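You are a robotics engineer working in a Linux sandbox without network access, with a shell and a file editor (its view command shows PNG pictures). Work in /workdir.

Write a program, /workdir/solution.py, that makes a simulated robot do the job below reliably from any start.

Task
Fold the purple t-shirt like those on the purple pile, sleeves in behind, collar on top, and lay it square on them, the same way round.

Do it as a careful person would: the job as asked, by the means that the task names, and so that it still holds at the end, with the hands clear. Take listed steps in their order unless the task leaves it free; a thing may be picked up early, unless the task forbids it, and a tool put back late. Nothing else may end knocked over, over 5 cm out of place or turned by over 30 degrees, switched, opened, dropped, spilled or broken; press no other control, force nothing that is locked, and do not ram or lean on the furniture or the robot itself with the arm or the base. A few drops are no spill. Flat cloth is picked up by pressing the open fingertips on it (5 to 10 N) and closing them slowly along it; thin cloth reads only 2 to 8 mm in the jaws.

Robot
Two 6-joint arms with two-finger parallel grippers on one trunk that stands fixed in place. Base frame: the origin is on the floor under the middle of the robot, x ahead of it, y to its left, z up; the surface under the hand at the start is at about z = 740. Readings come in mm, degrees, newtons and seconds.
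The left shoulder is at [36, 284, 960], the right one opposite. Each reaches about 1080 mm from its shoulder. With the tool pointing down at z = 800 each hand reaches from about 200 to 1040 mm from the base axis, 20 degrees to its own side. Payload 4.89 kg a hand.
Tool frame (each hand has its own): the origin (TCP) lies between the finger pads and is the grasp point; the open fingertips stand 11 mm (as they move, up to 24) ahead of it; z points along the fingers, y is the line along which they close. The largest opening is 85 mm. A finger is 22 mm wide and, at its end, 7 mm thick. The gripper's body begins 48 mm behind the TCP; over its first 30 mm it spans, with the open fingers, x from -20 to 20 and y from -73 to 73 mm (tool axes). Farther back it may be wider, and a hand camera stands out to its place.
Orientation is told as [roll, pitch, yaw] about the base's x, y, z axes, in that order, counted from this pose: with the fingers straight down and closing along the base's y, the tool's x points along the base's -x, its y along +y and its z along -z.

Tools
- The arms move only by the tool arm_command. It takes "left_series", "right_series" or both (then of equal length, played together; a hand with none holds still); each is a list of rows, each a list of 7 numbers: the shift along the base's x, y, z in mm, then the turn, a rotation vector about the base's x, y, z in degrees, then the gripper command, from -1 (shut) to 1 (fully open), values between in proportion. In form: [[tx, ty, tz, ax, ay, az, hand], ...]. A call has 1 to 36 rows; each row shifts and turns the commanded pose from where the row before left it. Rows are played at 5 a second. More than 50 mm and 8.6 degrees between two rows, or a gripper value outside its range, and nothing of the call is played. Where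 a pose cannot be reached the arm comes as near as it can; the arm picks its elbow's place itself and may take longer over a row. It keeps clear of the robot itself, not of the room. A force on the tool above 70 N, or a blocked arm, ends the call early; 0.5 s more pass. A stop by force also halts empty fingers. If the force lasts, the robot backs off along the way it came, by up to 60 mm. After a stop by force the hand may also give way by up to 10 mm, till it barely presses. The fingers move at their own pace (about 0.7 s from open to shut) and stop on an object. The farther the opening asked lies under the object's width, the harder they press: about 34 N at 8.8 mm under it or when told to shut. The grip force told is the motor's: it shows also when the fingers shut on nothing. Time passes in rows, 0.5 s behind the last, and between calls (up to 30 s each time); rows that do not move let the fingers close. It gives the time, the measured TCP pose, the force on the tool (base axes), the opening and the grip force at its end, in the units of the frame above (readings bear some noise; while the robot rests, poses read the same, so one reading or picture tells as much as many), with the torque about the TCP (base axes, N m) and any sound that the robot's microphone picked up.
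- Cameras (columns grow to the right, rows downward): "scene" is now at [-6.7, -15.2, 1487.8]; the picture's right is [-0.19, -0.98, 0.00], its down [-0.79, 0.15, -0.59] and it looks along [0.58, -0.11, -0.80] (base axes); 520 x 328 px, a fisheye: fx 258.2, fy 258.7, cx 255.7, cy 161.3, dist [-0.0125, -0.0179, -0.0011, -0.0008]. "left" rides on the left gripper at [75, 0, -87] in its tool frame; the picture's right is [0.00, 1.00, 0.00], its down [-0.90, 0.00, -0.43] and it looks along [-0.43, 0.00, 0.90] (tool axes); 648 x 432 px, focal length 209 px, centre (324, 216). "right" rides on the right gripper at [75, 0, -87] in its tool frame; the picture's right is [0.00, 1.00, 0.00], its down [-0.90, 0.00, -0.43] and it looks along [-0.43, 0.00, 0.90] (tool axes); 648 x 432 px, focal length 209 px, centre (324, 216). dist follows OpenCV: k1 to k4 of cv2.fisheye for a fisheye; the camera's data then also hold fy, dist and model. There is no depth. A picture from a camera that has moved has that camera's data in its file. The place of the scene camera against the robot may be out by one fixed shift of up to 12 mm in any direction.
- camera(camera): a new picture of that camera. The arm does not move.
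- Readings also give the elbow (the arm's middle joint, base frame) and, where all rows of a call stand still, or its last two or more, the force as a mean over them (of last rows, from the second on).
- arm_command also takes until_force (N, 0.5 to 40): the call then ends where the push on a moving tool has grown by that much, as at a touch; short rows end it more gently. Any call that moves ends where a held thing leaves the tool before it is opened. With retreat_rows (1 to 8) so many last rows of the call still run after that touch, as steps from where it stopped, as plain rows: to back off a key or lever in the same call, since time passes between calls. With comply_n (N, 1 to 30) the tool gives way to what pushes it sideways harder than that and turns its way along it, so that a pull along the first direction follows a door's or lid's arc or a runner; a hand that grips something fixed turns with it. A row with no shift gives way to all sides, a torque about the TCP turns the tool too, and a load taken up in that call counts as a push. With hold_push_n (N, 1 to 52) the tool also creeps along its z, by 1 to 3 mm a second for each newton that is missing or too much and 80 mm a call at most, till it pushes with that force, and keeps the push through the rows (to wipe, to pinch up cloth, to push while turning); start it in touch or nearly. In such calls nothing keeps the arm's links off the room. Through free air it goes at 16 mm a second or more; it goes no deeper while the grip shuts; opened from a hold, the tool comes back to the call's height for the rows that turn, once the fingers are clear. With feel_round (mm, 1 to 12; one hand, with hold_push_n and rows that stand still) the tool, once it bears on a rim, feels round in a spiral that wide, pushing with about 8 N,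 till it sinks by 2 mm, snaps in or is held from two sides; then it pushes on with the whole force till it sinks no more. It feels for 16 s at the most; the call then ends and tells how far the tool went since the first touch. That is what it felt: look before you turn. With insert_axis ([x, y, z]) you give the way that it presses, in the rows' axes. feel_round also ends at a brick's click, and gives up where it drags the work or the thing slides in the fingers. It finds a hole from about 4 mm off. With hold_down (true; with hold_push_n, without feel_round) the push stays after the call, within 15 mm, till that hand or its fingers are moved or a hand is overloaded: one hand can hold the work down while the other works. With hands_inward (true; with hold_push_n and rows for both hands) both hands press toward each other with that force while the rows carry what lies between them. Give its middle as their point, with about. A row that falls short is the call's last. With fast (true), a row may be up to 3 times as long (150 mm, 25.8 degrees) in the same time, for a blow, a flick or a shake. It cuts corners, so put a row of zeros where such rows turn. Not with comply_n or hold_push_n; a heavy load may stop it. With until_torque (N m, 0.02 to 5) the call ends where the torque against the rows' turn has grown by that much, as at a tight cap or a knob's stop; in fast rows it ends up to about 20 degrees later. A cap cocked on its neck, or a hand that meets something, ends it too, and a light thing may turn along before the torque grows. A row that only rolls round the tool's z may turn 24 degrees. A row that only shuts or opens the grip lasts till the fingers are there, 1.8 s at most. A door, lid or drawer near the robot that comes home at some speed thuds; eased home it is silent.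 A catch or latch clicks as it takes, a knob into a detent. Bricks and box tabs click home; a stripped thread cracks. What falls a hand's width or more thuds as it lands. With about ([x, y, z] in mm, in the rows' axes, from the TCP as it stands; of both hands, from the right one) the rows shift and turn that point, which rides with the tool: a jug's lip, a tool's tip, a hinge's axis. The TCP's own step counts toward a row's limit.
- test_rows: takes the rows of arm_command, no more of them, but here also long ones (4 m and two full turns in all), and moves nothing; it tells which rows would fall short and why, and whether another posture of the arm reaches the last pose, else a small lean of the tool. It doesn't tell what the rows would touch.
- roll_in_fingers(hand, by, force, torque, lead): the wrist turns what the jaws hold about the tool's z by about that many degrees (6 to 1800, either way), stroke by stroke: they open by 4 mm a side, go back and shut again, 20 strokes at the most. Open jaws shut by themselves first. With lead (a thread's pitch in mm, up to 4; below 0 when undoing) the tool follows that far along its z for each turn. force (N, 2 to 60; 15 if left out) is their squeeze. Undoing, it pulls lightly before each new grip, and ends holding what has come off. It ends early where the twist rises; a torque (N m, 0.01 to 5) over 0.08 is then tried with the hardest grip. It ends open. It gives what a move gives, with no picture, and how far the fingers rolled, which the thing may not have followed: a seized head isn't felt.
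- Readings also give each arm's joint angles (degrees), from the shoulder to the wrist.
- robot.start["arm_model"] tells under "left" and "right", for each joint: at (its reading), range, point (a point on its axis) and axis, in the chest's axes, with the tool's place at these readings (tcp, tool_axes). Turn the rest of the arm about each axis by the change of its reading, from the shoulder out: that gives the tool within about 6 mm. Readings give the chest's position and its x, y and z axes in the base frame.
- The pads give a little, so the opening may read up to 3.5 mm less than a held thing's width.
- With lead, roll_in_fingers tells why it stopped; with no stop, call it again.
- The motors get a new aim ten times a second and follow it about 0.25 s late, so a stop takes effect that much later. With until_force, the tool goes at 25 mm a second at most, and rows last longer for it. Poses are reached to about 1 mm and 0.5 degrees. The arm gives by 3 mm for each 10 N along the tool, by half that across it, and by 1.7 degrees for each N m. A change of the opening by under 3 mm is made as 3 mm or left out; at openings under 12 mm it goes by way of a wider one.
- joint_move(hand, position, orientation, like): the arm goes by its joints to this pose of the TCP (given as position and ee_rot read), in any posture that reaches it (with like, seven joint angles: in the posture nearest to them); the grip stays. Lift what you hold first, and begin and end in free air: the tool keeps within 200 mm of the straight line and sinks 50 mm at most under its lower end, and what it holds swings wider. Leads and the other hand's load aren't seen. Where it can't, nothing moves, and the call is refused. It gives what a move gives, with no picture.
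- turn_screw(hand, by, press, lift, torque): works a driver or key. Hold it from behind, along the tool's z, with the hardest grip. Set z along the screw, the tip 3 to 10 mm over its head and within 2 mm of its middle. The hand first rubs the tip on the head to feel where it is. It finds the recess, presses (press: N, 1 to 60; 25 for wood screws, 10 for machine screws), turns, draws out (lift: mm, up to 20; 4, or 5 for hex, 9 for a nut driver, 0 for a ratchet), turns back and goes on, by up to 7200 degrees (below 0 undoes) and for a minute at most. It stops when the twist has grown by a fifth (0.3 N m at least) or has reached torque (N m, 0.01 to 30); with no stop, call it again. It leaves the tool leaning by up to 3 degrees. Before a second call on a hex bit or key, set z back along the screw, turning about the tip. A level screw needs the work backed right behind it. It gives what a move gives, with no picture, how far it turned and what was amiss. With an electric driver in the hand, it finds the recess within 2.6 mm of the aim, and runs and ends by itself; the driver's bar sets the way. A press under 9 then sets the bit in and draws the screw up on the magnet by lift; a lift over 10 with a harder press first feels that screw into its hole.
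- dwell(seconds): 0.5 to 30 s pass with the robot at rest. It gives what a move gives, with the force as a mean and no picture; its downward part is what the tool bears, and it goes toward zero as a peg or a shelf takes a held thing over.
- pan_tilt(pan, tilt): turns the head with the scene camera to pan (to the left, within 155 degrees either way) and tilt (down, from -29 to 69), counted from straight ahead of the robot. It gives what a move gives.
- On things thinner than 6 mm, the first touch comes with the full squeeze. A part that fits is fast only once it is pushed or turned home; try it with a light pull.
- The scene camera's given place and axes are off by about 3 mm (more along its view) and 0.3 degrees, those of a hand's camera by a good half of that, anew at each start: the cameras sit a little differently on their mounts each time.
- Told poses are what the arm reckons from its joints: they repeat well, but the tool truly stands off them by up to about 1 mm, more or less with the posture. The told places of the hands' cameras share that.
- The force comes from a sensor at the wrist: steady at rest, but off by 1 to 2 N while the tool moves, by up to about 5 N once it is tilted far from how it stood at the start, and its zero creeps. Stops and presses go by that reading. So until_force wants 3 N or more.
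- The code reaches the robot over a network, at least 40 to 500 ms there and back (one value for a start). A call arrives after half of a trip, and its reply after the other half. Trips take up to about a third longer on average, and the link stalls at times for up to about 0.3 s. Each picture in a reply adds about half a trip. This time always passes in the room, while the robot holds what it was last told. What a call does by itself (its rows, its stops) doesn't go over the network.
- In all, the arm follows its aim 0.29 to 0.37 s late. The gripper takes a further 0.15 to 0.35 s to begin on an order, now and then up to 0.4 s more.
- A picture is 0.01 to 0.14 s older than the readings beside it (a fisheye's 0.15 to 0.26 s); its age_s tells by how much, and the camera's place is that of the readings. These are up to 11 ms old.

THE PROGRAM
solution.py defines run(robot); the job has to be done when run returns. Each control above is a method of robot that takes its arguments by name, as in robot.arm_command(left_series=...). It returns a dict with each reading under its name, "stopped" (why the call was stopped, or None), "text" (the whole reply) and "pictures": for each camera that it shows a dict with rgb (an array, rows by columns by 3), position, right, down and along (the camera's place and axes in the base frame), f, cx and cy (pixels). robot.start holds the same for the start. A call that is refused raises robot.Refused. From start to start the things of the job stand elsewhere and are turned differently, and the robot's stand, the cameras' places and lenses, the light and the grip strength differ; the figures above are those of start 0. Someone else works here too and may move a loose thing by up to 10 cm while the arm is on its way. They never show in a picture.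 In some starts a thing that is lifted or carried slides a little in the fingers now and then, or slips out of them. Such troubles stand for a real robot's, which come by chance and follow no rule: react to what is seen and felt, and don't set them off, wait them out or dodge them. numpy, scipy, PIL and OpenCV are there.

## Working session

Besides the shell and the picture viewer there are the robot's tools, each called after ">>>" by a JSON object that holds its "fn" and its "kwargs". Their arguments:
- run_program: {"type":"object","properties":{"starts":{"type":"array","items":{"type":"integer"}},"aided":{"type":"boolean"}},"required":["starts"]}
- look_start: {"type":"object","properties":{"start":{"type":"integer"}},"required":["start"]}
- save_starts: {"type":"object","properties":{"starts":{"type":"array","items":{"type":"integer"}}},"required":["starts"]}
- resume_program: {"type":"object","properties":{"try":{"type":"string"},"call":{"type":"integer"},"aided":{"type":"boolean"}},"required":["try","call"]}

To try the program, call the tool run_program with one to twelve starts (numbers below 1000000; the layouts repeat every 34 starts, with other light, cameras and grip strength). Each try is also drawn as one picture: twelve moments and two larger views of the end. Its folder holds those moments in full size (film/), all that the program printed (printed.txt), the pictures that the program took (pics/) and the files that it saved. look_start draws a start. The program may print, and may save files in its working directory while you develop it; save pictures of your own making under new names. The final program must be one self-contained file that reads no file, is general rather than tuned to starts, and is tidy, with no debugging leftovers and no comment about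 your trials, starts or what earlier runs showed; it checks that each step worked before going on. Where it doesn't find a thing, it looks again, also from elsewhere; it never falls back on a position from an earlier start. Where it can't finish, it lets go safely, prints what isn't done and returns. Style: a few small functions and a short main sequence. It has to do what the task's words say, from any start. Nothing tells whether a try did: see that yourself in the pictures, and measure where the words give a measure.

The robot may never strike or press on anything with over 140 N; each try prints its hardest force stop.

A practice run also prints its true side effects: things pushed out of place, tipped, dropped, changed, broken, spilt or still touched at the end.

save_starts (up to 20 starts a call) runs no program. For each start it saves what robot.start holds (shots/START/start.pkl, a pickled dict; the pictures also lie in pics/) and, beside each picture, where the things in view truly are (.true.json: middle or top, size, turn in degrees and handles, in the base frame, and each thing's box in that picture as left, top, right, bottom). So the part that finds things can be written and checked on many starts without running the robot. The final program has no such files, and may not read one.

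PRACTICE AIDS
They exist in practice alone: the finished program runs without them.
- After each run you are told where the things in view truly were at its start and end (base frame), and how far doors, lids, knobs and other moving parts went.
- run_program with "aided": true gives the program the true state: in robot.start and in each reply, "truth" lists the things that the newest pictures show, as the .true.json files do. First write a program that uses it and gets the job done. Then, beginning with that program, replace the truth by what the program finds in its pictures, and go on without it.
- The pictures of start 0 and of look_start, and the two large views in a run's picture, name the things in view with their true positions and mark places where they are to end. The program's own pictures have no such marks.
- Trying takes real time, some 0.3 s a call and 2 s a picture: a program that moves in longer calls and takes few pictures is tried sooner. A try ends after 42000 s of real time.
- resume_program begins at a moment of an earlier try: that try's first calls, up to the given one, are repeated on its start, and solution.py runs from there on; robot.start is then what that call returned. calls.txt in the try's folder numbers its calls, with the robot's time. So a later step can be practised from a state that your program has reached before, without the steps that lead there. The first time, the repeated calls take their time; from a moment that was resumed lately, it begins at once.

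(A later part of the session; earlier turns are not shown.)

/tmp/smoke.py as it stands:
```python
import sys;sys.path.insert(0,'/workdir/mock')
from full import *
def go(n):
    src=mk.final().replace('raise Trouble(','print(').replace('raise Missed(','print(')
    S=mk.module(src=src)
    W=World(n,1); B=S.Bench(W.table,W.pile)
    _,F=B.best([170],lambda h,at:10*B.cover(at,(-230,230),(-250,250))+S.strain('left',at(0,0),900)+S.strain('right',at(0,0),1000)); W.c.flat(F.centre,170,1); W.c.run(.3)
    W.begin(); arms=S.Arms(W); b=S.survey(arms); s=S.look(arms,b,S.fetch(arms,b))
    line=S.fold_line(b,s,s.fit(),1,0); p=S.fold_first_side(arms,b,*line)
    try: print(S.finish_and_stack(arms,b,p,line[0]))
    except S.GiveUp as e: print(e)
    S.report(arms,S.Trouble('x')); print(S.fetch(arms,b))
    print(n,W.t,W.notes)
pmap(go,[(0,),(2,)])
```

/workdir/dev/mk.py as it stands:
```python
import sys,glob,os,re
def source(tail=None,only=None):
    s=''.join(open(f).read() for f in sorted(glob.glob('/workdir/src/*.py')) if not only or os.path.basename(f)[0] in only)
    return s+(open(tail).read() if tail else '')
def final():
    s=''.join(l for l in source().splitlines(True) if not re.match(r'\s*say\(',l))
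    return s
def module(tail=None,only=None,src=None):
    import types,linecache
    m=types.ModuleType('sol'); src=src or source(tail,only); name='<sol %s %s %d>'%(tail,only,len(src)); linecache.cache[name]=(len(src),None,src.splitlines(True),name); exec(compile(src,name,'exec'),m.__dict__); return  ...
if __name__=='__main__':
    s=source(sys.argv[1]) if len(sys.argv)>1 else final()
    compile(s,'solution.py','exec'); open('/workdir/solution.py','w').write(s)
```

>>> {"fn": "resume_program", "kwargs": {"try": "036_start424", "call": 2}}

```text
start 424: the program ran to its end; ended at 449 s after 138 calls; force stops 0; side effects: none; picture: runs/038_start424/film.png
truly, at the start (base frame, mm): purple t-shirt middle [602.0, 261.0, 766.0], its own corners (two of the hem, then the upper outer ends) [[536.0, 337.0, 742.0], [605.0, 186.0, 742.0], [629.0, 199.0, 756.0], [607.0, 339.0, 741.0]], the middle of its top edge [680.0, 164.0, 748.0], 20% lying open; folded purple t-shirt middle [632.0, -68.0, 771.0], turned -94.0 degrees; folded purple t-shirt middle [642.0, -68.0, 750.0], turned -96.0 degrees
truly, at the end (base frame, mm): purple t-shirt middle [602.0, 261.0, 766.0], its own corners (two of the hem, then the upper outer ends) [[536.0, 337.0, 742.0], [605.0, 186.0, 742.0], [629.0, 199.0, 755.0], [607.0, 339.0, 741.0]], the middle of its top edge [680.0, 164.0, 748.0], 20% lying open
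```

```bash
cd /workdir; grep -v "^#" runs/038_start424/log.txt | cut -c1-220
```

```text
== CASE 2 [623, 161, 60, 473, -192, 4] [0, 2] [True, True, True, True] [1, 1]
== CASE 6 [791, 84, -40, 610, -174, -48] [1, 0] [True, True, True, True] [1, 1]
== CASE 6 [713, 137, 50, 610, -174, -48] [0, 15] [True, True, True, True] [1, 1]
     ! left hand out of reach, approached as far as the arm can: row 3 (row 3: joint 3 at its end (1 is at the shoulder); short by 11.0 mm and 0.0 degrees)
== CASE 6 [737, 142, 50, 610, -174, -48] [0, 20] [True, True, True, True] [1, 1]
     ! left hand out of reach, approached as far as the arm can: row 3 (row 3: joint 3 at its end (1 is at the shoulder); short by 19.0 mm and 0.0 degrees)
== CASE 6 [822, 33, 40, 610, -174, -48] [0, 22] [True, True, True, True] [1, 1]
     ! left hand out of reach, approached as far as the arm can: row 3 (row 3: joint 3 at its end (1 is at the shoulder); short by 11.0 mm and 0.0 degrees)
== CASE 6 [847, 34, 40, 610, -174, -48] [0, 27] [True, True, True, True] [1, 0]
     ! left hand out of reach, approached as far as the arm can: row 3 (row 3: joint 3 at its end (1 is at the shoulder); short by 18.0 mm and 0.0 degrees)
== CASE 13 [682, 186, 40, 461, -62, -44] [0, 12] [True, True, True, True] [0, 1]
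== CASE 13 [706, 193, 40, 461, -62, -44] [0, 18] [True, True, True, True] [0, 1]
== CASE 16 [552, 274, 70, 632, -68, -4] [0, 8] [True, True, True, True] [1, 1]
== CASE 16 [574, 285, 70, 632, -68, -4] [0, 13] [True, True, True, True] [1, 1]
== CASE 19 [818, 172, -60, 469, -7, -6] [-1, 0] [True, True, True, True] [0, 1]
== CASE 19 [560, 303, 70, 469, -7, -6] [0, 15] [True, True, True, True] [1, 1]
== CASE 19 [582, 315, 70, 469, -7, -6] [0, 21] [True, True, True, True] [1, 1]
== CASE 20 [676, 122, 50, 711, -196, 2] [0, 7] [True, True, True, True] [0, 1]
     ! left hand out of reach, approached as far as the arm can: row 3 (row 3: joint 3 at its end (1 is at the shoulder); short by 11.0 mm and 0.0 degrees)
== CASE 32 [751, -124, -50, 453, -485, -38] [20, 0] [True, True, True, True] [1, 0]
== CASE 32 [776, -128, -50, 453, -485, -38] [26, 0] [True, True, True, True] [1, 1]
== CASE 32 [652, -259, -40, 453, -485, -38] [17, 0] [True, True, True, True] [0, 0]
== CASE 32 [675, -268, -40, 453, -485, -38] [23, 0] [True, True, True, True] [1, 2]
== CASE 19 [640, 250, 58, 469, -7, -6] [0, 22] [True, True, True, True] [0, 1]
== CASE 9 [680, 230, 57, 548, -152, 13] [0, 25] [True, True, True, True] [2, 1]
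== CASE 13 [680, 230, 57, 461, -62, -44] [0, 25] [True, True, True, True] [1, 1]
== CASE 6 [680, 230, 57, 610, -174, -48] [0, 25] [True, True, True, True] [1, 0]
     ! left hand out of reach, approached as far as the arm can: row 3 (row 3: joint 3 at its end (1 is at the shoulder); short by 11.0 mm and 0.0 degrees)
     ! right hand out of reach, approached as far as the arm can: row 16 (row 16: the arm would meet the robot's body; short by 35.0 mm and 5.0 degrees)
     ! right hand out of reach, approached as far as the arm can: row 1 (row 1: the arm would meet the robot's body; short by 35.0 mm and 5.0 degrees)
== CASE 32 [680, 230, 57, 453, -485, -38] [0, 25] [True, True, False, False] [276, 279]
     ! left hand out of reach, approached as far as the arm can: row 2 (row 2: joint 3 at its end (1 is at the shoulder); short by 26.0 mm and 0.0 degrees)
```

```bash
cd /workdir; python3 dev/mk.py; cp solution.py dev/sol_039.py; rm -rf src_039; cp -r src src_039; diff dev/sol_036.py solution.py | grep -c '^[<>]'; awk 'length>120' solution.py; grep -n "say(\|open(\|truth" solution.py; python3 -m pyflakes solution.py 2>&1 | head; for b in 025 033 036; do for r in runs/${b}_start*; do echo -n "$(basename $r | cut -d_ -f2 | sed s/start//):$(tail -1 $r/calls.txt | awk '{print int($2)}')s@$(date -u -r $r/calls.txt +%H:%M) "; done; echo; done; time python3 /tmp/smoke.py 2>&1 | tail -20 | cut -c1-250
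```

```text
48
python3.13: No module named pyflakes
400:200s@00:00 401:352s@00:00 402:1489s@00:00 403:299s@00:00 404:249s@00:00 405:904s@00:00 406:1359s@00:00 407:273s@00:00 408:231s@00:00 409:269s@00:00 410:264s@00:00 411:370s@00:00 
412:346s@00:00 413:217s@00:00 414:345s@00:00 415:208s@00:00 416:1144s@00:00 417:937s@00:00 418:191s@00:00 419:255s@00:00 420:1343s@00:00 421:320s@00:00 422:375s@00:00 423:197s@00:00 
424:1515s@00:00 425:269s@00:00 426:551s@00:00 427:806s@00:00 428:225s@00:00 429:193s@00:00 430:534s@00:00 431:657s@00:00 432:267s@00:00 433:193s@00:00 434:304s@00:00 435:211s@00:00 
Trying again at 95 s: the shirt lies on the pile, but its print is not on top and it is bunched up
False
Trying again at 95 s: x
[660.48888922  17.69690242]
0 124.53999999999236 [(63.6, 'pulling hard right 7'), (78.9, 'hands collide -17'), (83.9, 'hands collide -17')]
the shirt is not folded square
Trying again at 98 s: the shirt lies on the pile, but its print is not on top and it is bunched up
False
Trying again at 98 s: x
[604.49631822 190.94018992]
2 131.01999999999322 [(44.2, 'hands collide -0'), (54.4, 'hands collide -0'), (82.9, 'hands collide -17'), (87.9, 'hands collide -17'), (111.0, 'missed pinch left')]
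real	3m22.748s
user	6m6.349s
sys	0m1.819s
```

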